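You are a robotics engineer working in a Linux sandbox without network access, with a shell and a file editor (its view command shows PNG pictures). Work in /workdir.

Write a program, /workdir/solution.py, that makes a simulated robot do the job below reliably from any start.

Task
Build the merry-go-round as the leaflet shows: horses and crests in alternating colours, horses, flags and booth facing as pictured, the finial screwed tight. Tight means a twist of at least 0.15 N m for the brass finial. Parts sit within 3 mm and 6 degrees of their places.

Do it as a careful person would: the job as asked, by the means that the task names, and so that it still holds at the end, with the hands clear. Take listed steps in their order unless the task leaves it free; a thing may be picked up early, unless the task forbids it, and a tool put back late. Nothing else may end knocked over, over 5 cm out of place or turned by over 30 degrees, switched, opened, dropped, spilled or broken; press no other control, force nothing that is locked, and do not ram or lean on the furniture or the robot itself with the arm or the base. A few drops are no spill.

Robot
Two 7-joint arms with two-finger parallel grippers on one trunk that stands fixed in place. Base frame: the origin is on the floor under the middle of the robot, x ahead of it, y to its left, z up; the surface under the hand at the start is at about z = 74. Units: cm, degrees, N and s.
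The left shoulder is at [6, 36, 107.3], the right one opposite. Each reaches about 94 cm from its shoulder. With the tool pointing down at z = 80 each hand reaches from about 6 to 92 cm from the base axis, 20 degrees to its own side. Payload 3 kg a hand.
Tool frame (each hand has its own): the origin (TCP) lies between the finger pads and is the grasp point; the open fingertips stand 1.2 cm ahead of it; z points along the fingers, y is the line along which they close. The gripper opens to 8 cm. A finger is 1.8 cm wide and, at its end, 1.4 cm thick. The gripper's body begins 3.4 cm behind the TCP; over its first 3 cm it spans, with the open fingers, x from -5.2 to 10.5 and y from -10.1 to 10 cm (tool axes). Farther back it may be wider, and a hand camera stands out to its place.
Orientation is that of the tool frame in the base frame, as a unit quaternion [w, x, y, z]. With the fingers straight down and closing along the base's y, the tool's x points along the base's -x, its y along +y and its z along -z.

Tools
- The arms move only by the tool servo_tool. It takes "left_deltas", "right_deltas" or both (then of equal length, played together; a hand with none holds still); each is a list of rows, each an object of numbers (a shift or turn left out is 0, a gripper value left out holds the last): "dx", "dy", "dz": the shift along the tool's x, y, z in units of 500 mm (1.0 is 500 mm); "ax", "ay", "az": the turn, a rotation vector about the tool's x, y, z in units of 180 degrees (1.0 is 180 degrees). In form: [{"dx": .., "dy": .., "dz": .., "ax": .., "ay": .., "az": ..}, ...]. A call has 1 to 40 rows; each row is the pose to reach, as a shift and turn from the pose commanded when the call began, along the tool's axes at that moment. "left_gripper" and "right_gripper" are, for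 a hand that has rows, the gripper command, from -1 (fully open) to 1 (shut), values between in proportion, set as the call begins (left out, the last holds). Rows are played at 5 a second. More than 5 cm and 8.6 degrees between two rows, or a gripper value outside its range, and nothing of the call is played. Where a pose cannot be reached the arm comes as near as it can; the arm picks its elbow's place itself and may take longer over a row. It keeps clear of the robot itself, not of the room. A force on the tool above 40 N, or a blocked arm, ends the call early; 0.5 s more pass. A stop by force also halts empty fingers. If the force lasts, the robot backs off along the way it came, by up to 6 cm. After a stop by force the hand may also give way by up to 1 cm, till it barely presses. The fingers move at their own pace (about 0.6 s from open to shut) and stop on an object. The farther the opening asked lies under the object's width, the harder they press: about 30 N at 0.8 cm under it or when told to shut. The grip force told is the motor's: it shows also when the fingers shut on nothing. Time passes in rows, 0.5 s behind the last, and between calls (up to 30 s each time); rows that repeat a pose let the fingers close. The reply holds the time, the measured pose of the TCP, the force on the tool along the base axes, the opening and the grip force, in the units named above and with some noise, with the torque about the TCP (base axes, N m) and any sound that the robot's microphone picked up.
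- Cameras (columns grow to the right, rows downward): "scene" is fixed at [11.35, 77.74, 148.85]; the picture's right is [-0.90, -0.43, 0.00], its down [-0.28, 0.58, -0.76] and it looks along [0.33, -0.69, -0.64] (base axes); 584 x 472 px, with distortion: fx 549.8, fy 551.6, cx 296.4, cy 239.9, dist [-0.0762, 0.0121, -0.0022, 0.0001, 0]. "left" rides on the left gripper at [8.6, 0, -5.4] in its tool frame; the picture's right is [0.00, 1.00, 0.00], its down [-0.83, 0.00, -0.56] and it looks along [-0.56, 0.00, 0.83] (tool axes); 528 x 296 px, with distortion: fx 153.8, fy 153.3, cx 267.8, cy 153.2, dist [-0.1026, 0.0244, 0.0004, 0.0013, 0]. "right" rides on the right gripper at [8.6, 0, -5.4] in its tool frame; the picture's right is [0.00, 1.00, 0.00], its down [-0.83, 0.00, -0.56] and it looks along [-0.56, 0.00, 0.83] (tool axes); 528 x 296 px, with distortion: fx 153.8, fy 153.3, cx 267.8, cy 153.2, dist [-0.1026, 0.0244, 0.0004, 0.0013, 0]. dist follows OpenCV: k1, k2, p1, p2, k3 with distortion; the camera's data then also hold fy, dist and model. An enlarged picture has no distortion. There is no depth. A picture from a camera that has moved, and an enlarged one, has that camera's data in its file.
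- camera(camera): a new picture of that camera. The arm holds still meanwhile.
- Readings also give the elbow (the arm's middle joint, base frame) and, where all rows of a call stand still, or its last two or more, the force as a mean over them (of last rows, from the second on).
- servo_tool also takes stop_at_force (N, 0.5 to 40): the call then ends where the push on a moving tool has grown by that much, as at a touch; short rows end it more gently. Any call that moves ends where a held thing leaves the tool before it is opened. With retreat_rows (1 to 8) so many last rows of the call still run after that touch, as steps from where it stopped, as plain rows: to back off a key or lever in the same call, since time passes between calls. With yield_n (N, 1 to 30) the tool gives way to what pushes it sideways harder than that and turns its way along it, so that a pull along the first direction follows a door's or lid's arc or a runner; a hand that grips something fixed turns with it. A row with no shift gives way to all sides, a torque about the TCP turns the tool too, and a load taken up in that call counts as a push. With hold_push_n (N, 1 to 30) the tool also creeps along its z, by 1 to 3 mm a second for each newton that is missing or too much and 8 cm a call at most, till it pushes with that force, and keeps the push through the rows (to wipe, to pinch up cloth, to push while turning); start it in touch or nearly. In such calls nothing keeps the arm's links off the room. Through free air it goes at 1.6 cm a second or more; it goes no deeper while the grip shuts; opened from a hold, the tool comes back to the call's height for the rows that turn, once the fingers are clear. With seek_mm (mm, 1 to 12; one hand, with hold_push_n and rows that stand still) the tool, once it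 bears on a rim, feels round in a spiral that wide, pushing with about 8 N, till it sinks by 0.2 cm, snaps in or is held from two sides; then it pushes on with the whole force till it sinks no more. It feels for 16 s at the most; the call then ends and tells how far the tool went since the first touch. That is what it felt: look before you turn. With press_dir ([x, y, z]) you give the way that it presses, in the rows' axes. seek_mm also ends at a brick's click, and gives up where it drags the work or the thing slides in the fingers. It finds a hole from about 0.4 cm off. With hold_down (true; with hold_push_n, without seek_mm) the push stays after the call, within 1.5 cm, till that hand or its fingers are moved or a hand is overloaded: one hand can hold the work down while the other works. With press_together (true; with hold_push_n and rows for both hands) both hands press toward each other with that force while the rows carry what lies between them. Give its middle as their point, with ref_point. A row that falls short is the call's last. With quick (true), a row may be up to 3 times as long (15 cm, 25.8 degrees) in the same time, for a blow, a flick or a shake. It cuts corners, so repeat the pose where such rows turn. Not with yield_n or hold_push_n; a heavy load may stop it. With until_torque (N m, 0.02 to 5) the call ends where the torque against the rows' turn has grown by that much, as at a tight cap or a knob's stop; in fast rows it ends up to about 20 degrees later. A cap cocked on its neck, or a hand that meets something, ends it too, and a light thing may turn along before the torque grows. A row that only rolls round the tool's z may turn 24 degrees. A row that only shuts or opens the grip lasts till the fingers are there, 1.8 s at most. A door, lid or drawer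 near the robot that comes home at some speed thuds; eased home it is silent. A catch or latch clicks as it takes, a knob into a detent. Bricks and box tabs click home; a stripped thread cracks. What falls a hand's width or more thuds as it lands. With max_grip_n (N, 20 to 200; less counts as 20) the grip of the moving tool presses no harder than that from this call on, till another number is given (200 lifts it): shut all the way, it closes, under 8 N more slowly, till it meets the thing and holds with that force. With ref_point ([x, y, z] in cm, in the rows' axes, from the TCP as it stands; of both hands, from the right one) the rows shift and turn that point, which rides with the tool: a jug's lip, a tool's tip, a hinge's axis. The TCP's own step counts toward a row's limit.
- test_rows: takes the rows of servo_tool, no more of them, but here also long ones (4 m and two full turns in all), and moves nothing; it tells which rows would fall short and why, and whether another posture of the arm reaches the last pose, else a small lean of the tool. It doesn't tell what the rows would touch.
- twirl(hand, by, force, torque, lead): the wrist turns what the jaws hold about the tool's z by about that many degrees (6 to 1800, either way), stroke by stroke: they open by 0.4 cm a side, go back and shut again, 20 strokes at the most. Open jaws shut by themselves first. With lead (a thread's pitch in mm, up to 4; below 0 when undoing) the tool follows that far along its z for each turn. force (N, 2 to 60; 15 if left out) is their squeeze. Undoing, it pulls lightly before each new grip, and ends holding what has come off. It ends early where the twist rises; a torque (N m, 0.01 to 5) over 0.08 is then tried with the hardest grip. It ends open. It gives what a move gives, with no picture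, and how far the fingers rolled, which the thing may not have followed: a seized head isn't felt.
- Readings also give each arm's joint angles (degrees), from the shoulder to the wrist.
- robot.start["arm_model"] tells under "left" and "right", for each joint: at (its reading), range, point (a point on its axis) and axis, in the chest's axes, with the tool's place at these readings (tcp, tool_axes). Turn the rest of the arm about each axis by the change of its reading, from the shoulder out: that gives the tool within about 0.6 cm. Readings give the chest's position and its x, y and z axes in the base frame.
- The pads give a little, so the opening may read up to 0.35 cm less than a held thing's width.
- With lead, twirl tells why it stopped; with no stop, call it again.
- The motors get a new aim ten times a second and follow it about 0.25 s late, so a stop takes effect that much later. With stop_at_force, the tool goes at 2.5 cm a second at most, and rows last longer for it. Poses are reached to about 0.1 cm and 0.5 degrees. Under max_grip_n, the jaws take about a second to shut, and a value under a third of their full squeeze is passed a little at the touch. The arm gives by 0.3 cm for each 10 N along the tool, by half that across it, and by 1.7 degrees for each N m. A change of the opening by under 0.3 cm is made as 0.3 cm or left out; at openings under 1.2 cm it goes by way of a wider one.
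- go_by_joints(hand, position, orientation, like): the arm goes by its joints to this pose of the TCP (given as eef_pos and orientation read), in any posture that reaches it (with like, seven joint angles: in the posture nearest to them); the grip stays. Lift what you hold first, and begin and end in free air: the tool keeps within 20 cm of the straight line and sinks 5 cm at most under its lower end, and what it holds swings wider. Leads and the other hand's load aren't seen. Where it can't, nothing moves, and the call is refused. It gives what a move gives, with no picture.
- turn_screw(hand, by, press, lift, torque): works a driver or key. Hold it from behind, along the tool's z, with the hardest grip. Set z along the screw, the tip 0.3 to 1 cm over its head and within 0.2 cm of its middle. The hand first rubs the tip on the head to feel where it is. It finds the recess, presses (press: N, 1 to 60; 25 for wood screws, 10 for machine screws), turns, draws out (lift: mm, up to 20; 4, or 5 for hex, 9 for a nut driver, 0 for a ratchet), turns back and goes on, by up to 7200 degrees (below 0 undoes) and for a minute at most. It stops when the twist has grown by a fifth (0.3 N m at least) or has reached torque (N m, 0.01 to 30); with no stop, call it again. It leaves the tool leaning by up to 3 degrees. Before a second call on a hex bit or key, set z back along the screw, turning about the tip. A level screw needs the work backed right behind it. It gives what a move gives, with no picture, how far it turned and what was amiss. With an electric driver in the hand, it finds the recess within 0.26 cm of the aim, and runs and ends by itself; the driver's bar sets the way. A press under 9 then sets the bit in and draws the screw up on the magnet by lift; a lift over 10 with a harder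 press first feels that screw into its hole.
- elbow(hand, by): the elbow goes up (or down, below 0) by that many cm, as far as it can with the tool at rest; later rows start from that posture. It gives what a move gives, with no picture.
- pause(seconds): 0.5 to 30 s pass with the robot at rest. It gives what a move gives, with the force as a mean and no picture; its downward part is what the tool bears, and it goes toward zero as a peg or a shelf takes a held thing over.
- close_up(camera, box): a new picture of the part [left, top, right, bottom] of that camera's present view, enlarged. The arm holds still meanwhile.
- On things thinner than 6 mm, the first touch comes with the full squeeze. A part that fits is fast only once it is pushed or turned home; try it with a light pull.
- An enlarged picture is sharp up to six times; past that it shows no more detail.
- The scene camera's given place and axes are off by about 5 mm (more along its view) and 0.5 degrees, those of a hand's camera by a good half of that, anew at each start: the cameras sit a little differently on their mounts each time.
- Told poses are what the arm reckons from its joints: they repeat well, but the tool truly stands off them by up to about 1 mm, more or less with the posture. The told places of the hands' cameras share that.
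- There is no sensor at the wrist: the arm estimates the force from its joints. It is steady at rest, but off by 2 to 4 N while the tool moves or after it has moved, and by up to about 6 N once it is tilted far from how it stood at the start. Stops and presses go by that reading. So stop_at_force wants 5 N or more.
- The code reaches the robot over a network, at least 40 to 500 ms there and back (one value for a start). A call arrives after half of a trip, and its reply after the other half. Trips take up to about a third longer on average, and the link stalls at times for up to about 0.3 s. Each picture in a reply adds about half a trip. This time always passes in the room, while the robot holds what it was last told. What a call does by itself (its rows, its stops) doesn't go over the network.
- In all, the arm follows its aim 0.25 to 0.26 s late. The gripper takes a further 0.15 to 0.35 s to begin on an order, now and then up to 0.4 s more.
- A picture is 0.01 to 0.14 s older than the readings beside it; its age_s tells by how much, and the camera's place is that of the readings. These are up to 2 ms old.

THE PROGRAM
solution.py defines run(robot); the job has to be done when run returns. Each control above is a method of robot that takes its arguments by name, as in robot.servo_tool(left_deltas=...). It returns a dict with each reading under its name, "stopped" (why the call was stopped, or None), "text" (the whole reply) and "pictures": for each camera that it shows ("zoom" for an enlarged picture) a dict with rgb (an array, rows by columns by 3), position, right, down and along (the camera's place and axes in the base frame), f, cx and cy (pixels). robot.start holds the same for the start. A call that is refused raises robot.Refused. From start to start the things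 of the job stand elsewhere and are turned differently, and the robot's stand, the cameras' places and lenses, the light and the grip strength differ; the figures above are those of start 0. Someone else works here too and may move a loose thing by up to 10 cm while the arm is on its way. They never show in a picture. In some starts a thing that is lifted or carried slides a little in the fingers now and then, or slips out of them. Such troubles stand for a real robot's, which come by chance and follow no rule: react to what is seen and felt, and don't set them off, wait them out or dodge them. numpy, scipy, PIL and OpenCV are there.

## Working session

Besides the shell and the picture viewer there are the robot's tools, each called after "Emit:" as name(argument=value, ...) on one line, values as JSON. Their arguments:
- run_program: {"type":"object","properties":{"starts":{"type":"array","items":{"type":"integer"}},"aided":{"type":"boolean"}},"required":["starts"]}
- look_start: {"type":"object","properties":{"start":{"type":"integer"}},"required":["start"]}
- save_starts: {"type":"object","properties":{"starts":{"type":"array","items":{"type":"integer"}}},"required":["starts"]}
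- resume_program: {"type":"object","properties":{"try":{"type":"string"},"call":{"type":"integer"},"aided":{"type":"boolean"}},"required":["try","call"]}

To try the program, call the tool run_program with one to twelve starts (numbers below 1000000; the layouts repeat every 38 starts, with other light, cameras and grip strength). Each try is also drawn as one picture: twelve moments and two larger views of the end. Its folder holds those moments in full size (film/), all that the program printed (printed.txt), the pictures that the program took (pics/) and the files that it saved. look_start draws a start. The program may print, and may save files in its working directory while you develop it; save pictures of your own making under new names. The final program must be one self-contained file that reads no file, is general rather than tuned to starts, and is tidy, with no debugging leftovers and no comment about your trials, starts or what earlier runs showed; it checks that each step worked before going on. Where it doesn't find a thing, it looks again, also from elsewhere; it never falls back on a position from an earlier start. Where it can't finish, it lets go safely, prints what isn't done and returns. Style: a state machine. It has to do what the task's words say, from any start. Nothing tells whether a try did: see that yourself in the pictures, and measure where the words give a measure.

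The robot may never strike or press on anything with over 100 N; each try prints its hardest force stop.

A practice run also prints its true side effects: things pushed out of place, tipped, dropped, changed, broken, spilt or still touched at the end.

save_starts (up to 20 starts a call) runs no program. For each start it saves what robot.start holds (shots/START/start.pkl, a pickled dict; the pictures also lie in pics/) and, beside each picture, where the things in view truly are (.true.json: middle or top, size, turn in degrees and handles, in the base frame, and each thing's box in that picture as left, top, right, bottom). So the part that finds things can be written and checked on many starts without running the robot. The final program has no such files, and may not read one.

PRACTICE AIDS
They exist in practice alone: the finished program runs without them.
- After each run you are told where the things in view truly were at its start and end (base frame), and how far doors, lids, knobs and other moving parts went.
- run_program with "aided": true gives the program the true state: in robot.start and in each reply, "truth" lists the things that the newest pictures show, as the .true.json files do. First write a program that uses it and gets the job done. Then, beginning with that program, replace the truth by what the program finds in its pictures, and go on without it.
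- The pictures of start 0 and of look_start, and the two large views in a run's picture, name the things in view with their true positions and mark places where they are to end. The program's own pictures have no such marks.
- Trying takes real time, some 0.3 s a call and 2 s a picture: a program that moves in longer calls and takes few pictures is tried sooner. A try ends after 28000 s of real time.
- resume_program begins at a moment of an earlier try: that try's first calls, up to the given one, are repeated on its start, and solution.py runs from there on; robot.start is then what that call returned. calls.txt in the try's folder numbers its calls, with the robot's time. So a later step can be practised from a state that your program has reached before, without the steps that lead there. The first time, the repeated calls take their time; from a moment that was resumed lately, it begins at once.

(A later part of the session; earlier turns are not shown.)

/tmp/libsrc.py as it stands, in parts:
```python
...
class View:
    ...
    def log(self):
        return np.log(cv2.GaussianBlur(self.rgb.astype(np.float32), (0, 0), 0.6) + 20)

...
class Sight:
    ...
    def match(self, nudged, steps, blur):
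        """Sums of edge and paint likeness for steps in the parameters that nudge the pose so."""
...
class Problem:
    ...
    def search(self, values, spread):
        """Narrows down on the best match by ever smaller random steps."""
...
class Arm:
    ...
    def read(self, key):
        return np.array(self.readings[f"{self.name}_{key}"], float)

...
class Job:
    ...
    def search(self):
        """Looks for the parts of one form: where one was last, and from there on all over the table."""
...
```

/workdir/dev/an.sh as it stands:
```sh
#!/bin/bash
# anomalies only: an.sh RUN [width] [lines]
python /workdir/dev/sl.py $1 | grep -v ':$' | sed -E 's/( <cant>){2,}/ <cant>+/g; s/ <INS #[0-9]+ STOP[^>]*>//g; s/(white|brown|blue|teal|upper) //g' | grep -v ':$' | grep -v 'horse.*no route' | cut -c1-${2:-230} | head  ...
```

Emit:
run_program(starts=[44,49,51,53,55,56,62,73,75,69,74,101])

```text
start 44: the program did not end by itself; ended at 1122 s after 669 calls; force stops 0; side effects: mg flag1 is still touched; picture: runs/031_start44/film.png
truly, at the start (base frame, cm): fairground plinth middle [58.3, -1.0, 76.9], turned -164.0 degrees; round platform middle [69.3, 45.3, 75.8], turned -62.0 degrees; carousel horse middle [52.3, 44.3, 78.6], turned -93.0 degrees; carousel horse middle [46.8, 37.5, 78.6], turned -93.0 degrees; carousel horse middle [68.3, 24.4, 78.6], turned -93.0 degrees; carousel horse middle [47.1, 44.5, 78.6], turned -93.0 degrees; carousel horse middle [63.7, 24.6, 78.6], turned -93.0 degrees; carousel horse middle [59.1, 24.9, 78.6], turned -93.0 degrees; centre column middle [45.0, -31.9, 80.3], turned 115.0 degrees; upper deck middle [70.8, -39.7, 75.5], turned -96.0 degrees; painted crest middle [47.1, -22.3, 76.3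], turned -91.0 degrees; painted crest middle [51.7, -22.4, 76.3], turned -91.0 degrees; painted crest middle [60.9, -22.6, 76.3], turned -91.0 degrees; painted crest middle [56.3, -22.5, 76.3], turned -91.0 degrees; painted crest middle [65.5, -22.6, 76.3], turned -91.0 degrees; painted crest middle [70.1, -22.7, 76.3], turned -91.0 degrees
truly, at the end (base frame, cm): fairground plinth middle [58.3, -1.1, 76.9], turned -90.0 degrees; round platform middle [60.0, -1.1, 77.3], turned -91.0 degrees; carousel horse middle [62.7, 3.5, 80.7], turned 150.0 degrees; carousel horse middle [57.3, -5.8, 80.7], turned -31.0 degrees; carousel horse middle [62.7, -5.8, 80.7], turned 30.0 degrees; carousel horse middle [57.3, 3.5, 80.7], turned -151.0 degrees; carousel horse middle [54.6, -1.1, 80.7], turned -91.0 degrees; carousel horse middle [65.4, -1.1, 80.7], turned 89.0 degrees; centre column middle [60.0, -1.1, 84.0], turned 147.0 degrees; upper deck middle [60.0, -1.1, 85.6], turned -92.0 degrees; painted crest middle [53.2, -0.9, 86.9], turned -92.0 degrees; painted crest middle [56.5, -6.9, 86.9], turned 148.0 degrees; painted crest middle [63.2, -7.1, 86.9], turned -152.0 degrees; painted crest middle [66.8, -1.4, 86.9], turned -92.0 degrees; painted crest middle [63.6, 4.6, 86.9], turned 148.0 degrees; painted crest middle [56.8, 4.9, 86.9], turned 28.0 degrees

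start 49: the program ran to its end; ended at 1679 s after 813 calls; force stops 0; side effects: none; picture: runs/031_start49/film.png
truly, at the start (base frame, cm): fairground plinth middle [68.0, -1.7, 76.9], turned -86.0 degrees; round platform middle [71.7, 35.8, 75.8], turned 6.0 degrees; carousel horse middle [58.9, 38.1, 78.6], turned -92.0 degrees; carousel horse middle [53.4, 31.2, 78.6], turned -92.0 degrees; carousel horse middle [75.2, 18.5, 78.6], turned -92.0 degrees; carousel horse middle [53.7, 38.2, 78.6], turned -92.0 degrees; carousel horse middle [70.6, 18.7, 78.6], turned -92.0 degrees; carousel horse middle [66.0, 18.8, 78.6], turned -92.0 degrees; centre column middle [57.8, -34.7, 80.3], turned -63.0 degrees; upper deck middle [73.0, -39.7, 75.5], turned -4.0 degrees; painted crest middle [52.6, -26.0, 76.3], turned -87.0 degrees; painted crest middle [57.2, -25.7, 76.3], turned -87.0 degrees; painted crest middle [66.4, -25.2, 76.3], turned -87.0 degrees; painted crest middle [61.8, -25.5, 76.3], turned -87.0 degrees; painted crest middle [71.0, -25.0, 76.3], turned -87.0 degrees; painted crest middle [75.6, -24.7, 76.3], turned -87.0 degrees
truly, at the end (base frame, cm): fairground plinth middle [62.1, -1.7, 76.9], turned -90.0 degrees; round platform middle [63.8, -1.7, 77.3], turned 32.0 degrees; carousel horse middle [66.7, -6.2, 80.7], turned 32.0 degrees; carousel horse middle [60.9, 2.9, 80.7], turned -148.0 degrees; carousel horse middle [58.4, -1.9, 80.7], turned -88.0 degrees; carousel horse middle [61.3, -6.5, 80.7], turned -28.0 degrees; centre column middle [63.8, -1.7, 84.0], turned -31.0 degrees; upper deck middle [63.8, -1.6, 85.6], turned -31.0 degrees; painted crest middle [56.8, -1.6, 86.9], turned -91.0 degrees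; painted crest middle [60.2, -7.6, 86.9], turned 149.0 degrees; painted crest middle [67.3, 4.2, 86.9], turned 149.0 degrees; painted crest middle [70.4, -1.7, 86.9], turned -91.0 degrees; painted crest middle [67.2, -7.7, 86.9], turned -151.0 degrees; painted crest middle [60.5, 4.3, 86.9], turned -151.0 degrees; striped roof middle [63.8, -1.7, 87.0], turned -1.0 degrees; ticket booth middle [54.3, 4.6, 78.1], turned -90.0 degrees
Not done: blue crest
seated 19 attempts 211121121101111113111 calls 813 real 1579 cpu 160

start 51: the program ran to its end; ended at 1302 s after 735 calls; force stops 0; side effects: none; picture: runs/031_start51/film.png
truly, at the start (base frame, cm): fairground plinth middle [60.1, 7.2, 76.9], turned 11.0 degrees; round platform middle [72.2, 44.5, 75.8], turned -69.0 degrees; carousel horse middle [52.9, 48.6, 78.6], turned -97.0 degrees; carousel horse middle [46.8, 42.4, 78.6], turned -97.0 degrees; carousel horse middle [67.3, 27.6, 78.6], turned -97.0 degrees; carousel horse middle [47.7, 49.3, 78.6], turned -97.0 degrees; carousel horse middle [62.7, 28.2, 78.6], turned -97.0 degrees; carousel horse middle [58.2, 28.8, 78.6], turned -97.0 degrees; centre column middle [49.7, -22.8, 80.3], turned -102.0 degrees; upper deck middle [64.4, -28.2, 75.5], turned -90.0 degrees; painted crest middle [47.5, -13.2, 76.3], turned -90.0 degrees; painted crest middle [52.1, -13.2, 76.3], turned -90.0 degrees; painted crest middle [61.3, -13.2, 76.3], turned -90.0 degrees; painted crest middle [56.7, -13.2, 76.3], turned -90.0 degrees; painted crest middle [65.9, -13.2, 76.3], turned -90.0 degrees; painted crest middle [70.5, -13.2, 76.3], turned -90.0 degrees
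truly, at the end (base frame, cm): fairground plinth middle [60.8, 4.5, 76.9], turned -90.0 degrees; round platform middle [62.5, 4.5, 77.3], turned -90.0 degrees; carousel horse middle [65.1, 9.2, 80.7], turned 150.0 degrees; carousel horse middle [59.9, -0.3, 80.7], turned -30.0 degrees; carousel horse middle [65.3, -0.1, 80.7], turned 30.0 degrees; carousel horse middle [59.7, 9.1, 80.7], turned -149.0 degrees; carousel horse middle [57.1, 4.4, 80.7], turned -89.0 degrees; carousel horse middle [67.9, 4.6, 80.7], turned 90.0 degrees; centre column middle [62.5, 4.5, 84.0], turned -92.0 degrees; upper deck middle [62.5, 4.5, 85.6], turned -88.0 degrees; painted crest middle [55.7, 4.3, 86.9], turned -88.0 degrees; painted crest middle [59.3, -1.5, 86.9], turned 152.0 degrees; painted crest middle [66.1, -1.3, 86.9], turned -148.0 degrees; painted crest middle [69.3, 4.7, 86.9], turned -88.0 degrees; painted crest middle [65.7, 10.5, 86.9], turned 152.0 degrees; painted crest middle [58.9, 10.2, 86.9], turned -148.0 degrees
The merry-go-round is built and its finial is tight.
seated 20 attempts 31111111111112113111 calls 735 real 1406 cpu 148

start 53: the program ran to its end; ended at 1614 s after 767 calls; force stops 0; side effects: none; picture: runs/031_start53/film.png
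truly, at the start (base frame, cm): fairground plinth middle [58.1, 0.3, 76.9], turned 103.0 degrees; round platform middle [71.1, 37.0, 75.8], turned 140.0 degrees; carousel horse middle [52.7, 40.2, 78.6], turned -90.0 degrees; carousel horse middle [47.4, 33.2, 78.6], turned -90.0 degrees; carousel horse middle [69.6, 21.2, 78.6], turned -90.0 degrees; carousel horse middle [47.5, 40.2, 78.6], turned -90.0 degrees; carousel horse middle [65.0, 21.2, 78.6], turned -90.0 degrees; carousel horse middle [60.4, 21.2, 78.6], turned -90.0 degrees; centre column middle [53.6, -33.9, 80.3], turned 92.0 degrees; upper deck middle [67.1, -35.0, 75.5], turned 9.0 degrees; painted crest middle [46.9, -22.9, 76.3], turned -86.0 degrees; painted crest middle [51.5, -22.6, 76.3], turned -86.0 degrees; painted crest middle [60.7, -21.9, 76.3], turned -86.0 degrees; painted crest middle [56.1, -22.2, 76.3], turned -86.0 degrees; painted crest middle [65.3, -21.5, 76.3], turned -86.0 degrees; painted crest middle [69.8, -21.2, 76.3], turned -86.0 degrees
truly, at the end (base frame, cm): fairground plinth middle [61.9, -2.3, 76.9], turned -141.0 degrees; round platform middle [63.0, -3.7, 77.3], turned 160.0 degrees; carousel horse middle [68.3, -2.6, 80.7], turned 100.0 degrees; carousel horse middle [66.5, -7.7, 80.7], turned 40.0 degrees; carousel horse middle [61.2, -8.8, 80.7], turned -20.0 degrees; carousel horse middle [64.8, 1.4, 80.7], turned 160.0 degrees; carousel horse middle [59.5, 0.4, 80.7], turned -140.0 degrees; carousel horse middle [57.7, -4.6, 80.7], turned -80.0 degrees; centre column middle [63.0, -3.6, 84.0], turned 96.0 degrees; upper deck middle [63.0, -3.6, 85.6], turned -24.0 degrees; painted crest middle [59.1, 1.7, 86.9], turned 36.0 degrees; painted crest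 middle [56.4, -4.3, 86.9], turned -84.0 degrees; painted crest middle [60.2, -9.8, 86.9], turned 156.0 degrees; painted crest middle [67.0, -9.1, 86.9], turned 35.0 degrees; painted crest middle [69.8, -3.0, 86.9], turned -84.0 degrees; painted crest middle [65.8, 2.5, 86.9], turned 156.0 degrees
The merry-go-round is built and its finial is tight.
seated 20 attempts 31111111111111113211 calls 767 real 1581 cpu 157

start 55: the program ran to its end; ended at 1315 s after 689 calls; force stops 0; side effects: none; picture: runs/031_start55/film.png
truly, at the start (base frame, cm): fairground plinth middle [56.4, 8.4, 76.9], turned -137.0 degrees; round platform middle [67.5, 48.5, 75.8], turned 30.0 degrees; carousel horse middle [51.4, 50.3, 78.6], turned -97.0 degrees; carousel horse middle [45.4, 43.9, 78.6], turned -97.0 degrees; carousel horse middle [66.0, 29.4, 78.6], turned -97.0 degrees; carousel horse middle [46.2, 50.9, 78.6], turned -97.0 degrees; carousel horse middle [61.5, 30.0, 78.6], turned -97.0 degrees; carousel horse middle [56.9, 30.5, 78.6], turned -97.0 degrees; centre column middle [57.0, -20.0, 80.3], turned 71.0 degrees; upper deck middle [71.3, -29.3, 75.5], turned -1.0 degrees; painted crest middle [44.9, -12.5, 76.3], turned -86.0 degrees; painted crest middle [49.5, -12.2, 76.3], turned -86.0 degrees; painted crest middle [58.6, -11.5, 76.3], turned -86.0 degrees; painted crest middle [54.1, -11.9, 76.3], turned -86.0 degrees; painted crest middle [63.2, -11.2, 76.3], turned -86.0 degrees; painted crest middle [67.8, -10.9, 76.3], turned -86.0 degrees
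truly, at the end (base frame, cm): fairground plinth middle [56.5, 8.3, 76.9], turned -90.0 degrees; round platform middle [58.2, 8.3, 77.3], turned 30.0 degrees; carousel horse middle [60.8, 13.0, 80.7], turned 150.0 degrees; carousel horse middle [63.6, 8.4, 80.7], turned 90.0 degrees; carousel horse middle [60.9, 3.7, 80.7], turned 30.0 degrees; carousel horse middle [55.4, 12.9, 80.7], turned -150.0 degrees; carousel horse middle [52.8, 8.3, 80.7], turned -90.0 degrees; carousel horse middle [55.5, 3.6, 80.7], turned -30.0 degrees; centre column middle [58.2, 8.4, 84.0], turned 89.0 degrees; upper deck middle [58.2, 8.3, 85.6], turned 29.0 degrees; painted crest middle [51.4, 8.5, 86.9], turned -91.0 degrees; painted crest middle [54.7, 2.5, 86.9], turned 149.0 degrees; painted crest middle [61.5, 2.4, 86.9], turned -151.0 degrees; painted crest middle [65.0, 8.2, 86.9], turned -91.0 degrees; painted crest middle [61.6, 14.2, 86.9], turned -31.0 degrees; painted crest middle [54.8, 14.2, 86.9], turned 29.0 degrees
The merry-go-round is built and its finial is tight.
seated 20 attempts 21111111111111212111 calls 689 real 1305 cpu 133

start 56: the program ran to its end; ended at 1433 s after 749 calls; force stops 0; side effects: none; picture: runs/031_start56/film.png
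truly, at the start (base frame, cm): fairground plinth middle [64.4, 12.5, 76.9], turned 97.0 degrees; round platform middle [75.2, 52.8, 75.8], turned -165.0 degrees; carousel horse middle [58.2, 52.4, 78.6], turned -90.0 degrees; carousel horse middle [53.0, 45.4, 78.6], turned -90.0 degrees; carousel horse middle [75.2, 33.4, 78.6], turned -90.0 degrees; carousel horse middle [53.0, 52.4, 78.6], turned -90.0 degrees; carousel horse middle [70.6, 33.4, 78.6], turned -90.0 degrees; carousel horse middle [66.0, 33.4, 78.6], turned -90.0 degrees; centre column middle [65.2, -23.1, 80.3], turned 163.0 degrees; upper deck middle [77.5, -23.9, 75.5], turned -174.0 degrees; painted crest middle [52.5, -8.2, 76.3], turned -90.0 degrees; painted crest middle [57.1, -8.2, 76.3], turned -90.0 degrees; painted crest middle [66.3, -8.2, 76.3], turned -90.0 degrees; painted crest middle [61.7, -8.2, 76.3], turned -90.0 degrees; painted crest middle [70.9, -8.2, 76.3], turned -90.0 degrees; painted crest middle [75.5, -8.2, 76.3], turned -90.0 degrees
truly, at the end (base frame, cm): fairground plinth middle [58.5, 8.5, 76.9], turned -90.0 degrees; round platform middle [60.2, 8.5, 77.3], turned -150.0 degrees; carousel horse middle [62.9, 13.2, 80.7], turned 150.0 degrees; carousel horse middle [57.5, 3.8, 80.7], turned -30.0 degrees; carousel horse middle [62.9, 3.9, 80.7], turned 30.0 degrees; carousel horse middle [57.4, 13.2, 80.7], turned -150.0 degrees; carousel horse middle [54.8, 8.5, 80.7], turned -91.0 degrees; carousel horse middle [65.6, 8.6, 80.7], turned 89.0 degrees; centre column middle [60.2, 8.5, 84.0], turned 148.0 degrees; upper deck middle [60.2, 8.5, 85.6], turned -151.0 degrees; painted crest middle [53.2, 8.6, 86.9], turned -91.0 degrees; painted crest middle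 [56.6, 2.6, 86.9], turned 149.0 degrees; painted crest middle [63.4, 2.5, 86.9], turned -151.0 degrees; painted crest middle [67.0, 8.3, 86.9], turned -92.0 degrees; painted crest middle [63.7, 14.2, 86.9], turned -31.0 degrees; painted crest middle [56.9, 14.4, 86.9], turned -151.0 degrees
The merry-go-round is built and its finial is tight.
seated 20 attempts 21111111111111116211 calls 749 real 1509 cpu 197

start 62: the program ran to its end; ended at 1144 s after 648 calls; force stops 0; side effects: none; picture: runs/031_start62/film.png
truly, at the start (base frame, cm): fairground plinth middle [63.4, -4.8, 76.9], turned 119.0 degrees; round platform middle [71.9, 37.5, 75.8], turned -78.0 degrees; carousel horse middle [58.0, 37.5, 78.6], turned -96.0 degrees; carousel horse middle [52.1, 31.0, 78.6], turned -96.0 degrees; carousel horse middle [72.9, 16.8, 78.6], turned -96.0 degrees; carousel horse middle [52.8, 38.0, 78.6], turned -96.0 degrees; carousel horse middle [68.3, 17.3, 78.6], turned -96.0 degrees; carousel horse middle [63.8, 17.8, 78.6], turned -96.0 degrees; centre column middle [57.1, -34.9, 80.3], turned 13.0 degrees; upper deck middle [73.8, -40.6, 75.5], turned 141.0 degrees; painted crest middle [52.5, -23.2, 76.3], turned -90.0 degrees; painted crest middle [57.1, -23.2, 76.3], turned -90.0 degrees; painted crest middle [66.3, -23.2, 76.3], turned -90.0 degrees; painted crest middle [61.7, -23.2, 76.3], turned -90.0 degrees; painted crest middle [70.9, -23.2, 76.3], turned -90.0 degrees; painted crest middle [75.5, -23.2, 76.3], turned -90.0 degrees
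truly, at the end (base frame, cm): fairground plinth middle [61.4, -2.8, 76.9], turned -90.0 degrees; round platform middle [63.2, -2.8, 77.3], turned -90.0 degrees; carousel horse middle [65.8, 2.0, 80.7], turned 151.0 degrees; carousel horse middle [68.6, -2.6, 80.7], turned 90.0 degrees; carousel horse middle [66.8, -7.1, 80.7], turned 31.0 degrees; carousel horse middle [60.2, 2.1, 80.8], turned -150.0 degrees; carousel horse middle [58.1, -2.3, 80.8], turned -89.0 degrees; carousel horse middle [60.5, -7.6, 80.8], turned -30.0 degrees; centre column middle [65.6, -5.5, 82.4], turned 36.0 degrees; upper deck middle [67.7, -5.0, 85.4], turned 106.0 degrees; painted crest middle [69.7, -38.8, 74.9], turned -120.0 degrees; painted crest middle [63.1, -6.5, 85.9], turned -69.0 degrees; painted crest middle [66.2, -23.2, 76.3], turned -90.0 degrees; painted crest middle [61.6, -23.3, 76.3], turned -90.0 degrees; painted crest middle [70.8, -23.2, 76.3], turned -90.0 degrees; painted crest middle [57.0, -23.3, 76.3], turned -90.0 degrees
Not done: teal crest, blue crest, teal crest, blue crest, teal crest, canopy, finial, booth, flag, flag
seated 10 attempts 2111111111f000000000 calls 648 real 1253 cpu 219

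start 73: the program ran to its end; ended at 2695 s after 1319 calls; force stops 1, the hardest at 40 N; side effects: none; picture: runs/031_start73/film.png
truly, at the start (base frame, cm): fairground plinth middle [47.2, -6.6, 76.9], turned -108.0 degrees; round platform middle [57.6, 35.1, 75.8], turned -157.0 degrees; carousel horse middle [39.3, 34.5, 78.6], turned -90.0 degrees; carousel horse middle [34.2, 27.5, 78.6], turned -90.0 degrees; carousel horse middle [56.4, 15.5, 78.6], turned -90.0 degrees; carousel horse middle [34.1, 34.5, 78.6], turned -90.0 degrees; carousel horse middle [51.8, 15.5, 78.6], turned -90.0 degrees; carousel horse middle [47.2, 15.5, 78.6], turned -90.0 degrees; centre column middle [45.9, -39.8, 80.3], turned -94.0 degrees; upper deck middle [62.1, -43.3, 75.5], turned -31.0 degrees; painted crest middle [34.5, -27.0, 76.3], turned -84.0 degrees; painted crest middle [39.0, -26.5, 76.3], turned -84.0 degrees; painted crest middle [48.2, -25.6, 76.3], turned -84.0 degrees; painted crest middle [43.6, -26.1, 76.3], turned -84.0 degrees; painted crest middle [52.8, -25.1, 76.3], turned -84.0 degrees; painted crest middle [57.3, -24.6, 76.3], turned -84.0 degrees
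truly, at the end (base frame, cm): fairground plinth middle [47.2, -6.6, 76.9], turned -90.0 degrees; round platform middle [48.9, -6.6, 77.3], turned -149.0 degrees; carousel horse middle [51.5, -1.9, 80.7], turned 151.0 degrees; carousel horse middle [46.2, -2.2, 80.7], turned -149.0 degrees; carousel horse middle [51.8, -11.2, 80.7], turned 31.0 degrees; carousel horse middle [54.3, -6.5, 80.7], turned 91.0 degrees; carousel horse middle [43.6, -6.8, 80.7], turned -89.0 degrees; carousel horse middle [46.4, -11.4, 80.7], turned -29.0 degrees; centre column middle [47.5, -4.2, 84.2], turned -93.0 degrees; upper deck middle [46.9, -3.3, 86.1], turned -27.0 degrees; painted crest middle [50.2, 3.0, 86.0], turned -27.0 degrees; painted crest middle [43.2, -8.4, 88.5], turned 153.0 degrees; painted crest middle [39.8, -3.2, 85.9], turned -91.0 degrees; painted crest middle [53.1, -2.6, 88.6], turned -91.0 degrees; painted crest middle [49.8, -8.2, 89.8], turned -149.0 degrees; painted crest middle [53.7, 35.9, 74.9], turned -106.0 degrees
Not done: teal crest, canopy, finial, booth, flag, flag
seated 14 attempts 21112161111111f00000 calls 1319 real 2612 cpu 592

start 75: the program ran to its end; ended at 1641 s after 905 calls; force stops 0; side effects: none; picture: runs/031_start75/film.png
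truly, at the start (base frame, cm): fairground plinth middle [64.0, 6.4, 76.9], turned -107.0 degrees; round platform middle [71.6, 49.5, 75.8], turned 48.0 degrees; carousel horse middle [58.2, 47.4, 78.6], turned -90.0 degrees; carousel horse middle [53.0, 40.4, 78.6], turned -90.0 degrees; carousel horse middle [75.2, 28.4, 78.6], turned -90.0 degrees; carousel horse middle [53.0, 47.4, 78.6], turned -90.0 degrees; carousel horse middle [70.6, 28.4, 78.6], turned -90.0 degrees; carousel horse middle [66.0, 28.4, 78.6], turned -90.0 degrees; centre column middle [50.7, -21.7, 80.3], turned 21.0 degrees; upper deck middle [76.0, -31.3, 75.5], turned 75.0 degrees; painted crest middle [52.5, -13.2, 76.3], turned -90.0 degrees; painted crest middle [57.1, -13.2, 76.3], turned -90.0 degrees; painted crest middle [66.3, -13.2, 76.3], turned -90.0 degrees; painted crest middle [61.7, -13.2, 76.3], turned -90.0 degrees; painted crest middle [70.9, -13.2, 76.3], turned -90.0 degrees; painted crest middle [75.5, -13.2, 76.3], turned -90.0 degrees
truly, at the end (base frame, cm): fairground plinth middle [60.0, 4.5, 76.9], turned -90.0 degrees; round platform middle [61.7, 4.5, 77.3], turned 28.0 degrees; carousel horse middle [64.5, 9.1, 80.7], turned 150.0 degrees; carousel horse middle [58.9, -0.1, 80.7], turned -32.0 degrees; carousel horse middle [64.3, -0.2, 80.7], turned 28.0 degrees; carousel horse middle [59.1, 9.2, 80.7], turned -152.0 degrees; carousel horse middle [56.3, 4.6, 80.7], turned -92.0 degrees; carousel horse middle [67.1, 4.4, 80.7], turned 88.0 degrees; centre column middle [61.7, 4.5, 84.0], turned 28.0 degrees; upper deck middle [61.7, 4.5, 85.6], turned 89.0 degrees; painted crest middle [54.9, 4.6, 86.9], turned -91.0 degrees; painted crest middle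 [58.2, -1.4, 86.9], turned 149.0 degrees; painted crest middle [65.0, -1.5, 86.9], turned -151.0 degrees; painted crest middle [68.5, 4.3, 86.9], turned -91.0 degrees; painted crest middle [65.3, 10.4, 86.9], turned 149.0 degrees; painted crest middle [58.4, 10.4, 86.9], turned -151.0 degrees
The merry-go-round is built and its finial is tight.
seated 20 attempts 41121211111111113211 calls 905 real 1774 cpu 316

start 69: the program ran to its end; ended at 1214 s after 668 calls; force stops 0; side effects: none; picture: runs/031_start69/film.png
truly, at the start (base frame, cm): fairground plinth middle [61.0, 0.8, 76.9], turned -97.0 degrees; round platform middle [60.6, 42.0, 75.8], turned 27.0 degrees; carousel horse middle [49.9, 38.0, 78.6], turned -80.0 degrees; carousel horse middle [46.0, 30.3, 78.6], turned -80.0 degrees; carousel horse middle [69.9, 22.2, 78.6], turned -80.0 degrees; carousel horse middle [44.8, 37.2, 78.6], turned -80.0 degrees; carousel horse middle [65.4, 21.5, 78.6], turned -80.0 degrees; carousel horse middle [60.9, 20.7, 78.6], turned -80.0 degrees; centre column middle [49.7, -24.7, 80.3], turned -89.0 degrees; upper deck middle [69.1, -33.2, 75.5], turned 175.0 degrees; painted crest middle [47.5, -16.1, 76.3], turned -89.0 degrees; painted crest middle [52.1, -16.0, 76.3], turned -89.0 degrees; painted crest middle [61.3, -15.9, 76.3], turned -89.0 degrees; painted crest middle [56.7, -15.9, 76.3], turned -89.0 degrees; painted crest middle [65.9, -15.8, 76.3], turned -89.0 degrees; painted crest middle [70.5, -15.7, 76.3], turned -89.0 degrees
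truly, at the end (base frame, cm): fairground plinth middle [61.0, 0.8, 76.9], turned -97.0 degrees; round platform middle [62.7, 0.6, 77.3], turned 23.0 degrees; carousel horse middle [57.3, 1.2, 80.7], turned -97.0 degrees; carousel horse middle [59.5, -3.8, 80.7], turned -37.0 degrees; carousel horse middle [65.9, 4.9, 80.7], turned 143.0 degrees; carousel horse middle [60.5, 5.5, 80.7], turned -157.0 degrees; carousel horse middle [64.8, -4.4, 80.7], turned 23.0 degrees; carousel horse middle [68.1, 0.0, 80.7], turned 83.0 degrees; centre column middle [62.7, 0.6, 84.0], turned -99.0 degrees; upper deck middle [62.7, 0.6, 85.6], turned -159.0 degrees; painted crest middle [55.8, 1.7, 86.9], turned -99.0 degrees; painted crest middle [58.2, -4.8, 86.9], turned 141.0 degrees; painted crest middle [65.0, -5.6, 86.9], turned -159.0 degrees; painted crest middle [69.2, -0.5, 86.9], turned -99.0 degrees; painted crest middle [66.9, 5.7, 86.9], turned 141.0 degrees; painted crest middle [60.3, 6.9, 86.9], turned -160.0 degrees
The merry-go-round is built and its finial is tight.
seated 20 attempts 11111111111111511211 calls 668 real 1359 cpu 153

start 74: the program ran to its end; ended at 1434 s after 817 calls; force stops 0; side effects: none; picture: runs/031_start74/film.png
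truly, at the start (base frame, cm): fairground plinth middle [71.3, 9.5, 76.9], turned 163.0 degrees; round platform middle [81.7, 51.7, 75.8], turned -46.0 degrees; carousel horse middle [68.5, 48.5, 78.6], turned -91.0 degrees; carousel horse middle [63.2, 41.5, 78.6], turned -91.0 degrees; carousel horse middle [85.2, 29.2, 78.6], turned -91.0 degrees; carousel horse middle [63.3, 48.5, 78.6], turned -91.0 degrees; carousel horse middle [80.6, 29.3, 78.6], turned -91.0 degrees; carousel horse middle [76.0, 29.3, 78.6], turned -91.0 degrees; centre column middle [66.4, -28.4, 80.3], turned -171.0 degrees; upper deck middle [83.3, -29.7, 75.5], turned -122.0 degrees; painted crest middle [62.5, -13.2, 76.3], turned -90.0 degrees; painted crest middle [67.1, -13.2, 76.3], turned -90.0 degrees; painted crest middle [76.3, -13.2, 76.3], turned -90.0 degrees; painted crest middle [71.7, -13.2, 76.3], turned -90.0 degrees; painted crest middle [80.9, -13.2, 76.3], turned -90.0 degrees; painted crest middle [85.5, -13.2, 76.3], turned -90.0 degrees
truly, at the end (base frame, cm): fairground plinth middle [67.5, 3.5, 76.9], turned -91.0 degrees; round platform middle [69.1, 3.5, 77.3], turned -30.0 degrees; carousel horse middle [63.8, 3.4, 80.7], turned -90.0 degrees; carousel horse middle [66.5, -1.2, 80.7], turned -31.0 degrees; carousel horse middle [71.8, 8.2, 80.7], turned 150.0 degrees; carousel horse middle [66.4, 8.1, 80.7], turned -150.0 degrees; carousel horse middle [71.9, -1.1, 80.7], turned 30.0 degrees; carousel horse middle [74.6, 3.6, 80.7], turned 90.0 degrees; centre column middle [69.1, 3.5, 84.0], turned -153.0 degrees; upper deck middle [69.1, 3.5, 85.6], turned -93.0 degrees; painted crest middle [62.4, 3.9, 86.9], turned -94.0 degrees; painted crest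 middle [65.4, -2.2, 86.9], turned 146.0 degrees; painted crest middle [72.2, -2.6, 86.9], turned -154.0 degrees; painted crest middle [66.0, 9.7, 86.9], turned -153.0 degrees; painted crest middle [72.9, 9.1, 86.9], turned 146.0 degrees; painted crest middle [75.8, 3.1, 86.9], turned -93.0 degrees
The merry-go-round is built and its finial is tight.
seated 20 attempts 41111111111123113211 calls 817 real 1555 cpu 199

start 101: the program ran to its end; ended at 2265 s after 1078 calls; force stops 0; side effects: none; picture: runs/031_start101/film.png
truly, at the start (base frame, cm): fairground plinth middle [61.8, 7.4, 76.9], turned 5.0 degrees; round platform middle [70.0, 48.9, 75.8], turned -115.0 degrees; carousel horse middle [53.2, 48.0, 78.6], turned -97.0 degrees; carousel horse middle [47.3, 41.7, 78.6], turned -97.0 degrees; carousel horse middle [68.0, 27.2, 78.6], turned -97.0 degrees; carousel horse middle [48.1, 48.6, 78.6], turned -97.0 degrees; carousel horse middle [63.4, 27.7, 78.6], turned -97.0 degrees; carousel horse middle [58.8, 28.3, 78.6], turned -97.0 degrees; centre column middle [54.3, -18.9, 80.3], turned -108.0 degrees; upper deck middle [69.7, -26.6, 75.5], turned 24.0 degrees; painted crest middle [47.0, -11.8, 76.3], turned -86.0 degrees; painted crest middle [51.6, -11.5, 76.3], turned -86.0 degrees; painted crest middle [60.7, -10.9, 76.3], turned -86.0 degrees; painted crest middle [56.2, -11.2, 76.3], turned -86.0 degrees; painted crest middle [65.3, -10.6, 76.3], turned -86.0 degrees; painted crest middle [69.9, -10.3, 76.3], turned -86.0 degrees
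truly, at the end (base frame, cm): fairground plinth middle [57.8, 7.5, 76.9], turned -90.0 degrees; round platform middle [59.5, 7.5, 77.3], turned -89.0 degrees; carousel horse middle [62.1, 12.2, 80.7], turned 151.0 degrees; carousel horse middle [56.9, 2.9, 80.8], turned -29.0 degrees; carousel horse middle [62.4, 2.9, 80.7], turned 31.0 degrees; carousel horse middle [56.7, 12.1, 80.7], turned -149.0 degrees; carousel horse middle [54.1, 7.3, 80.7], turned -89.0 degrees; carousel horse middle [65.0, 7.7, 80.7], turned 91.0 degrees; centre column middle [57.6, 5.1, 84.1], turned -84.0 degrees; upper deck middle [56.8, 4.1, 86.1], turned 29.0 degrees; painted crest middle [49.8, 4.1, 85.2], turned -87.0 degrees; painted crest middle [54.3, -13.2, 75.3], turned -82.0 degrees; painted crest middle [60.7, -10.9, 76.3], turned -86.0 degrees; painted crest middle [56.1, -11.2, 76.3], turned -86.0 degrees; painted crest middle [65.3, -10.6, 76.3], turned -86.0 degrees; painted crest middle [51.5, -11.5, 76.3], turned -87.0 degrees
Not done: teal crest, blue crest, teal crest, blue crest, teal crest, canopy, finial, booth, flag, flag
seated 10 attempts 2111211111f000000000 calls 1078 real 3370 cpu 1705
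```

```bash
cd /workdir; tail -5 runs/031_start44/log.txt | cut -c1-250; cat runs/031_start44/printed.txt | tail -5| cut -c1-300; tail -3 runs/031_start44/calls.txt | cut -c1-200; for s in 62 101; do dev/an.sh 031_start$s 700 8; done
```

```text
    fit flag        v[666] s0.08 e 0.87 p 0.88 n  109 d [-0.    0.    0.01 -0.02  0.07  0.05]  0.1s
CARRY call 666 real 1204
  #668 servo_tool r rows 14 t 1122 pos [49.77 -6.45 82.44] F [-0.2  0.1 -0.8] Tz -0.07 gap 0.46 gf 28.1 J [ 138  -72 -104  140 -130   77  110]  
ALIGN call 668 real 1207
    fit flag        v[669] s0.08 e 0.87 p 0.95 n   72 d [ 0.01  0.01 -0.   -0.03  0.01  0.12]  0.1s
667 1118.9 s test_rows
668 1122.2 s servo_tool
669 1122.3 s close_up
== 031_start62
 FIND_PLINTH m0.79 m0.87 (booth [ 44.43 -41.09 75.35] yaw -87 tilt 89) (finial [ 50.72 -36.25 75.95] yaw -91 tilt 90)
#81 platform l y13>0: <CAR no route>
#207 horse l y-7>-60: INSPECT
#241 column r y-13>-0: [APP column v247 e0.92 p0.95 d[-0.02 -0.04 0.07 0.04 0.28 -4.3 ]]
#307 crest r y-89>-31: [CHE crest v327 e0.94 p0.99 d[ 0.08 0.05 0.16 7.77 -0.36 0.04]]
#330 crest r y-30>-30 l8>0: [ALI plinth v342 e0.12 p0.19 BAD] [ALI deck v342 e0.11 p0.16 BAD] PUT_BACK <PUT #346 STOP stopped in ro> <PUT #347 STOP stopped in ro> [CHE crest v350 e0.79 p0.18 d[-0.04 -1.12 -2.46 -7.86 3.92 9.14]] [CHE crest v353 e0.33 p0.74 BAD d[-0.28 0.08 -0.28 1.42 -0.93 0.04]] [CHE crest v353 e0.43 p0.38 BAD d[-0.26 0.09 -0.27 -0.05 -0.07 0.01]] SEARCH
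#369 crest r REST y67>0 l45>30: <GRA #378 STOP stopped in ro>
== 031_start101
 FIND_PLINTH m0.89 m0.87 (finial [ 41.28 -32.78 75. ] yaw 94 tilt 130)
#163 horse l y-6>-179: [CHE horse v185 e0.87 p0.97 d[ 0.02 0. 0.1 -0.47 4.93 -0.4 ]]
#226 horse l y-6>-59: INSPECT
#260 column r y-11>-0: [APP column v266 e0.91 p0.93 d[-0.03 -0.02 0.13 0. 0.18 -5.32]]
#282 deck r y-6>-0: <CAR no route>
#328 crest r y94>-30: [CHE crest v349 e0.94 p0.97 d[-0.02 0.05 0.09 7.1 -0.53 0.07]]
#352 crest l y-31>-31 l7>0: [ALI plinth v366 e0.11 p0.19 BAD] [ALI deck v366 e0.12 p0.20 BAD d[ 0.01 -0.01 0.01 -0.15 -0.07 2.53]] PUT_BACK <PUT #370 STOP stopped in ro> <PUT #371 STOP stopped in ro> <PUT #372 STOP stopped in ro> [CHE crest v375 e0.22 p0.00 BAD d[-0.3 1.18 -2.03 -6.24 2.69 12.38]] [CHE crest v378 e0.13 p0.00 BAD d[-0.37 1.22 -2.04 -5.99 2.72 10.45]] [CHE crest v378 e0.08 p0.00 BAD] SEARCH [SEA plinth v396 e0.47 p0.36] [SEA plinth v396 e0.47 p0.36] [SEA plinth v396 e0.47 p0.36] [SEA plinth v396 e0.47 p0.36] [SEA plinth v396 e0.47 p0.36] [SEA plinth v396 e0.26 p0.31 BAD d[ -2.01 -1.91 0.05 0.02 -0.04 -15.12]] [SEA plinth v396 e0.47 p0.36] [SEA plinth v396 e0.47 p0.36] [SEA pli
```

```bash
cd /workdir; dmesg 2>/dev/null | tail -3; cat /sys/fs/cgroup/memory.events 2>/dev/null; awk '/^APPROACH call 307/,/^PUT_BACK/' runs/031_start62/log.txt | cut -c1-170 | sed -E 's/ +/ /g; s/ J \[[^]]*\]//'
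```

```text
APPROACH call 307 real 595 teal crest right seat at [ 57.13 -23.13 76.27] yaws -89 -31 leans 0 0 cost 1.08 None
 #309 servo_tool r rows 22 t 523 pos [ 57. -20.96 93.85] F [-1.8 0.9 2.1] Tz -0.05 gap 2.45 gf 0.1 
 #310 servo_tool r rows 10 t 525 pos [ 57.12 -23.19 83.33] F [-2.8 1.1 2.9] Tz -0.08 gap 2.45 gf 0.1 
 fit teal crest v[311] s0.60 e 0.96 p 0.00 n 120 d [-0.01 -0.04 0.02 0.08 0.09 -0.51] 0.1s
GRASP call 311 real 600
 #312 servo_tool r rows 16 t 529 pos [ 57.08 -23.21 77.39] F [-2.5 0.2 3.7] Tz 0.02 gap 2.45 gf 0.0 
 fit teal crest v[313] s0.20 e 0.96 p 0.00 n 143 d [-0.01 0.01 0. 0.05 -0.07 0.04] 0.1s
 #314 servo_tool r rows 3 t 531 pos [ 57.09 -23.22 77.4 ] F [-2.4 0. 3.6] Tz 0.03 gap 0.34 gf 40.1 
LIFT call 314 real 604
 #315 servo_tool r rows 7 t 533 pos [ 57.09 -23.19 78.57] F [-3.3 0.6 -0.1] Tz -0.06 gap 0.34 gf 39.8 
 #316 servo_tool r rows 5 t 535 pos [ 57.08 -23.16 80.4 ] F [-3.2 0.4 2.5] Tz -0.18 gap 0.34 gf 40.0 
 fit teal crest v[317] s0.08 e 0.94 p 0.00 n 113 d [ 0.01 -0.01 0.01 0.03 -0.46 -0.15] 0.1s
CARRY call 317 real 608
 #319 servo_tool r rows 15 t 539 pos [59.75 -8.51 91.13] F [-3.5 0.9 3. ] Tz -0.07 gap 0.34 gf 39.8 
ALIGN call 319 real 611
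 fit teal crest v[320] s0.08 e 0.96 p 0.00 n 94 d [-0. -0.01 -0.01 -0.03 0.09 -0.03] 0.1s
 fit plinth v[320] s0.20 e 0.91 p 0.88 n 545 d [ 0.05 0.03 -0.04 0.05 -0.02 0.06] 0.3s
 fit upper deck v[320] s0.05 e 0.91 p 0.89 n 463 d [-0. 0. -0. -0.03 -0. 0. ] 0.1s
 #321 servo_tool r rows 6 t 541 pos [59.72 -8.61 89.24] F [-1.9 1.4 2.5] Tz -0.11 gap 0.34 gf 39.5 
 fit teal crest v[322] s0.08 e 0.92 p 0.00 n 105 d [-0. -0.01 -0.01 0.07 0.12 -0.13] 0.1s
 fit plinth v[322] s0.20 e 0.91 p 0.85 n 424 d [-0. -0.02 0.05 -0.01 0.05 0.01] 0.2s
 fit upper deck v[322] s0.05 e 0.93 p 0.85 n 381 d [-0. 0. 0. -0. 0. 0.] 0.1s
 #323 servo_tool r rows 2 t 543 pos [59.73 -8.63 89.04] F [-2.1 0. 2.5] Tz -0.05 gap 0.34 gf 39.4 
INSERT call 323 real 616
 #324 servo_tool r rows 10 t 546 pos [59.73 -8.6 87.82] F [-2.1 1.6 3.4] Tz -0.02 gap 0.34 gf 39.5 
RELEASE call 324 real 619
 #325 servo_tool r rows 3 t 547 pos [59.73 -8.6 87.82] F [-0.6 0.4 1.6] Tz 0.01 gap 2.24 gf 0.0 
 #326 servo_tool r rows 9 t 549 pos [59.71 -8.62 93.84] F [-2. 1.1 -0.3] Tz -0.02 gap 2.24 gf 0.1 
CHECK call 326 real 621
 fit plinth v[327] s0.20 e 0.82 p 0.84 n 382 d [-0.08 -0. -0. 0.05 0.16 0.38] 0.3s
 fit upper deck v[327] s0.05 e 0.82 p 0.84 n 339 d [ 0. -0. 0. -0.05 -0.03 0. ] 0.1s
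 fit teal crest v[327] s0.15 e 0.94 p 0.99 n 276 d [ 0.08 0.05 0.16 7.77 -0.36 0.04] 0.1s
 #329 servo_tool r rows 8 t 552 pos [58.16 -8.81 96.3 ] F [-1.1 2. 1.3] Tz -0.04 gap 2.24 gf 0.1 
 fit plinth v[327, 330] s0.20 e 0.87 p 0.91 n 1227 d [ 0.02 -0.01 -0.01 -0.06 -0.16 -0.15] 0.9s
 fit upper deck v[327, 330] s0.05 e 0.90 p 0.93 n 950 d [-0. 0. 0. 0.01 -0.03 0.05] 0.2s
 fit teal crest v[327, 330] s0.15 e 0.89 p 0.99 n 533 d [-0.03 0.01 0.04 0.16 0.27 0. ] 0.1s
 fit teal crest v[327, 330] s0.60 e 0.89 p 0.99 n 533 d [-0. 0. 0. 0.03 -0.02 -0. ] 0.1s
PLAN call 330 real 626
APPROACH call 330 real 627 teal crest right seat at [59.65 -8.74 86.9 ] yaws -30 -30 leans 8 0 cost 1.30 None
 #332 servo_tool r rows 9 t 556 pos [59.17 -9.49 93.89] F [-3.3 -0.4 0.6] Tz 0.03 gap 2.24 gf 0.0 
 fit teal crest v[333] s0.60 e 0.94 p 0.00 n 120 d [ 0.02 -0.02 -0.01 0.05 0.17 0.06] 0.1s
GRASP call 333 real 629
 #334 servo_tool r rows 16 t 560 pos [59.55 -8.87 87.93] F [-3.2 2.6 2.7] Tz -0.05 gap 2.24 gf 0.0 
 fit teal crest v[335] s0.20 e 0.94 p 0.00 n 142 d [-0.02 0. -0.01 -0.01 0.11 -0.01] 0.1s
 #336 servo_tool r rows 3 t 563 pos [59.55 -8.87 87.94] F [-3.1 2.5 2.8] Tz -0.08 gap 0.36 gf 40.2 
LIFT call 336 real 634
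 #337 servo_tool r rows 7 t 565 pos [59.58 -8.83 89.08] F [-1.9 1.9 1. ] Tz -0.13 gap 0.36 gf 39.8 
 #338 servo_tool r rows 5 t 566 pos [59.64 -8.83 90.93] F [-2.6 2.2 -0.1] Tz -0.14 gap 0.36 gf 40.2 
 fit teal crest v[339] s0.08 e 0.96 p 0.00 n 112 d [ 0.01 -0.01 -0.02 0.02 0.35 -0.16] 0.1s
CARRY call 339 real 639
 #341 servo_tool r rows 5 t 568 pos [59.67 -8.54 91.18] F [-2.1 -0.5 1.4] Tz -0.05 gap 0.36 gf 39.6 
ALIGN call 341 real 643
 fit teal crest v[342] s0.08 e 0.93 p 0.00 n 92 d [ 0. -0.01 -0. -0.03 0.24 -0.07] 0.1s
 fit plinth v[342] s0.20 e 0.12 p 0.19 n 546 BAD d [ 0.09 0.04 -0.08 -0.33 0.14 2.1 ] 0.4s
 fit upper deck v[342] s0.05 e 0.11 p 0.16 n 463 BAD d [ 0. 0.02 -0.01 0.1 0.09 0.03] 0.1s
PUT_BACK call 342 real 644
```

```bash
cd /workdir; cat > dev/s1.py <<'E'
import glob,re,sys,numpy as np
for pat in sys.argv[1:]:
  rows={}
  for d in sorted(glob.glob('/workdir/runs/'+pat+'*')):
    L=open(d+'/log.txt').read().split('\n'); st=''; gf=0; first=False; ins=''
    for l in L:
        if re.match(r'[A-Z_]+ call',l): st=l.split()[0]; first=True; ap=l if st=='APPROACH' else ap if 'ap' in dir() else ''
        m=re.search(r'gf (\S+)',l)
        if m and st=='INSERT': gf=float(m[1])
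        m=re.search(r'fit (.*?) +v\[(.*?)\] s0.15 e (\S+) p (\S+) n +(\d+)( BAD)? d \[(.*?)\]',l)
        if m and st=='CHECK' and first:
            first=False; v=[float(x) for x in m[7].split()]
            rows.setdefault(m[1].split()[-1],[]).append((d[-11:],m[2],gf,*v))
  for k in ('crest','horse','flag'):
    R=rows.get(k,[]); a=np.array([r[2:] for r in R])
    if len(R): print(pat,k,len(R),'|rx| pct',np.percentile(abs(a[:,4]),[50,90,97]).round(1),'z pct',np.percentile(a[:,3],[50,90,97]).round(2),[(r[0],r[1],r[2],r[5],r[6],r[7]) for r in R if max(abs(r[6]),abs(r[7]))>4.4][:8])
E
python dev/s1.py 027 030 031; cat dev/mv.py | head -30
```

```text
027 crest 57 |rx| pct [0.2 1.1 5.1] z pct [0.09 0.14 0.17] [('027_start78', '522', 24.2, 0.06, -7.53, -0.27), ('027_start84', '547', 20.2, 0.07, -4.78, -0.35), ('027_start90', '384', 24.0, 0.14, 5.64, -1.0)]
027 horse 70 |rx| pct [0.2 0.5 0.5] z pct [0.03 0.06 0.07] [('027_start78', '160', 24.1, 0.09, 0.23, 4.59), ('027_start90', '227', 24.0, 0.11, 0.45, 4.75)]
027 flag 10 |rx| pct [2.2 3.  4.1] z pct [-0.01  0.04  0.07] [('027_start81', '1941', 28.9, -0.01, -4.63, -0.23)]
030 crest 69 |rx| pct [0.2 0.6 1.2] z pct [0.08 0.16 0.19] [('030_start28', '331', 21.7, 0.07, 4.99, -0.29), ('030_start36', '355', 29.8, 0.11, -7.27, 0.18)]
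030 horse 71 |rx| pct [0.2 0.5 0.5] z pct [0.03 0.07 0.08] []
030 flag 18 |rx| pct [1.4 2.  2. ] z pct [-0.01  0.05  0.05] []
031 crest 71 |rx| pct [0.3 0.8 7. ] z pct [0.09 0.15 0.18] [('31_start101', '349', 33.6, 0.09, 7.1, -0.53), ('031_start51', '404', 24.1, 0.05, -6.31, 0.48), ('031_start55', '404', 44.1, 0.07, 5.4, 0.44), ('031_start62', '327', 39.5, 0.16, 7.77, -0.36), ('031_start73', '572', 44.0, 0.08, 7.34, 0.21)]
031 horse 75 |rx| pct [0.2 0.5 0.6] z pct [0.03 0.07 0.09] [('31_start101', '185', 33.2, 0.1, -0.47, 4.93), ('031_start49', '192', 22.0, 0.12, -0.46, 5.5)]
031 flag 16 |rx| pct [1.6 2.9 3. ] z pct [0.01 0.04 0.06] []
"""python mv.py RUN:n[r] ... -> pics/a.png ; crops to the last fitted thing with 'c'"""
from vf import *
ims=[]; cache={}
for a in sys.argv[1:]:
    r,n=a.split(':'); r=r if '_' in r else glob.glob('/workdir/runs/*_start'+r)[-1].split('/')[-1]
    if r not in cache: cache={r:(getviews(r),list(many(rdir(r)+'/fits.pkl')))}
    V,F=cache[r]; k=int(n.rstrip('rb')); k=min(V,key=lambda q:abs(q-k)); v=asview(V[k]); fs=[f for f in F if k in f['views']]; items=[]
    if fs and not n.endswith('r'): items=[(KINDS[q].shape,p) for q,p,_ in fs[-1]['world'] if q not in('mat','leaflet')]
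    cover=np.concatenate([carry(p,s.triangles) for s,p in items]+[carry(v.tool,hand_triangles(v.gap))])
    ims.append(overlay(v,items,1.2 if len(sys.argv)>5 else 1.6,cover)[::-1,::-1])
mont(ims,3 if len(ims)>4 else min(len(ims),2),1,'/workdir/pics/a.png',sys.argv[1:])
```

```bash
cd /workdir; dev/an.sh 031_start73 600 9; dev/an.sh 031_start49 700 12
```

```text
== 031_start73
 FIND_PLINTH m0.84 m0.77 <SUR no route> <SUR no route> (deck [ 62.05 -43.43 75.33] yaw 29 tilt 5)
#79 platform l y-7>-0: [ALI platform v99 e0.37 p0.82 BAD d[ 0.05 0.02 0.22 -0.26 -1.49 1.15]] [ALI platform v99 e0.81 p0.98 d[-0.01 0.01 0.53 -0.01 0.18 -0.01]]
#146 horse l y0>121: [LIF horse v158 e0.31 p0.48 BAD] [LIF horse v158 e0.81 p0.73 d[-0. -0. 1.17 0.04 -0.4 -0.05]]
#169 horse l y0>-179: <CAR #184 STOP stopped in ro> RECOVER SEARCH [SEA horse v201 e0.20 p0.04 BAD d[-0.25 -2.28 0.01 0.56 0.03 6.09]] {horse 1/1} (horse [47.45 10.57 74.94] yaw 162 tilt 90) {horse 0/0}
#250 horse l REST y-108>0 l30>60: <GRA #262 STOP stopped in ro> <GRA #263 STOP stopped in ro> [GRA horse v259 e0.61 p0.89] <GRA #266 STOP stopped in ro>
#268 horse r REST y-108>-180 l30>60: [APP horse v279 e0.39 p0.85 BAD d[ -0.03 -1.21 -0.04 3.5 -0.73 -18.7 ]]
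#279 horse l REST y-122>0 l22>60: <GRA #292 STOP stopped in ro> [ALI holder v301 e0.46 p0.00 BAD d[-0.03 0.28 -0.02 -0.04 -0. -0.21]] PUT_BACK [PUT horse v304 e0.71 p0.93 d[ 0.02 0. 0.03 0.01 2.8 -0.12]] [PUT horse v304 e0.55 p0.55 d[-0.09 0.01 0.02 0.4 -2.74 0.39]]
#309 horse l REST y58>-180 l22>60: <GRA #315 STOP stopped in ro> <CAR #323 STOP stopped in ro> RECOVER SEARCH [SEA horse v340 e0.16 p0.00 BAD] {horse 1/1} (horse [50.84 11.71 74.94] yaw 21 tilt 90) {horse 0/0}
== 031_start49
 FIND_PLINTH m0.87 m0.83 (finial [ 59.96 -40.41 75.94] yaw -108 tilt 90)
#80 platform l y-24>0: <CAR no route>
#171 horse l y-2>-178: [CHE horse v192 e0.91 p0.96 d[-0.03 -0.04 0.12 -0.46 5.5 0.16]]
#237 horse l y-2>-58: INSPECT
#272 column r y9>0: [APP column v275 e0.84 p0.96 d[ 0.02 -0.04 -0.08 0.32 0.24 26.21]]
#295 deck r y11>-14: <CAR no route>
#415 crest r y93>31: [CHE crest v434 e0.88 p0.00 d[ 0.01 -0.02 0.21 -0.28 -0.04 0.68]]
#434 canopy l y-22>1: <CAR no route>
#485 finial r REST y-29>-90 l30>50: [CHE finial v509 e0.90 p0.71 d[ 0.02 -0.4 -0.07 10.16 0. -2.19]]
#512 finial r y1>1: [REG plinth v537 e0.66 p0.90 d[-0.05 -0.06 0.02 0.03 -0.06 -3.04]] r0.0/0.18 r0.0/0.14 r3.5/0.08 r4.0/0.08
#676 flag r y4>-0 l40>40: [LIF flag v690 e0.84 p0.92 d[-0.15 0.01 0.16 -0.04 3.26 -0.01]] INSPECT [INS crest v714 e0.69 p0.67 d[ 0.01 -0.03 0.08 5.86 -0. 0.29]] SEARCH {crest 0/0} {crest 0/0} SEARCH {crest 0/0} {crest 0/0} SEARCH {crest 0/0} {crest 0/0} SEARCH {crest 0/0} {crest 0/0} SEARCH {crest 0/0} {crest 0/0} SEARCH {crest 0/0} {crest 0/0} FINISH
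```

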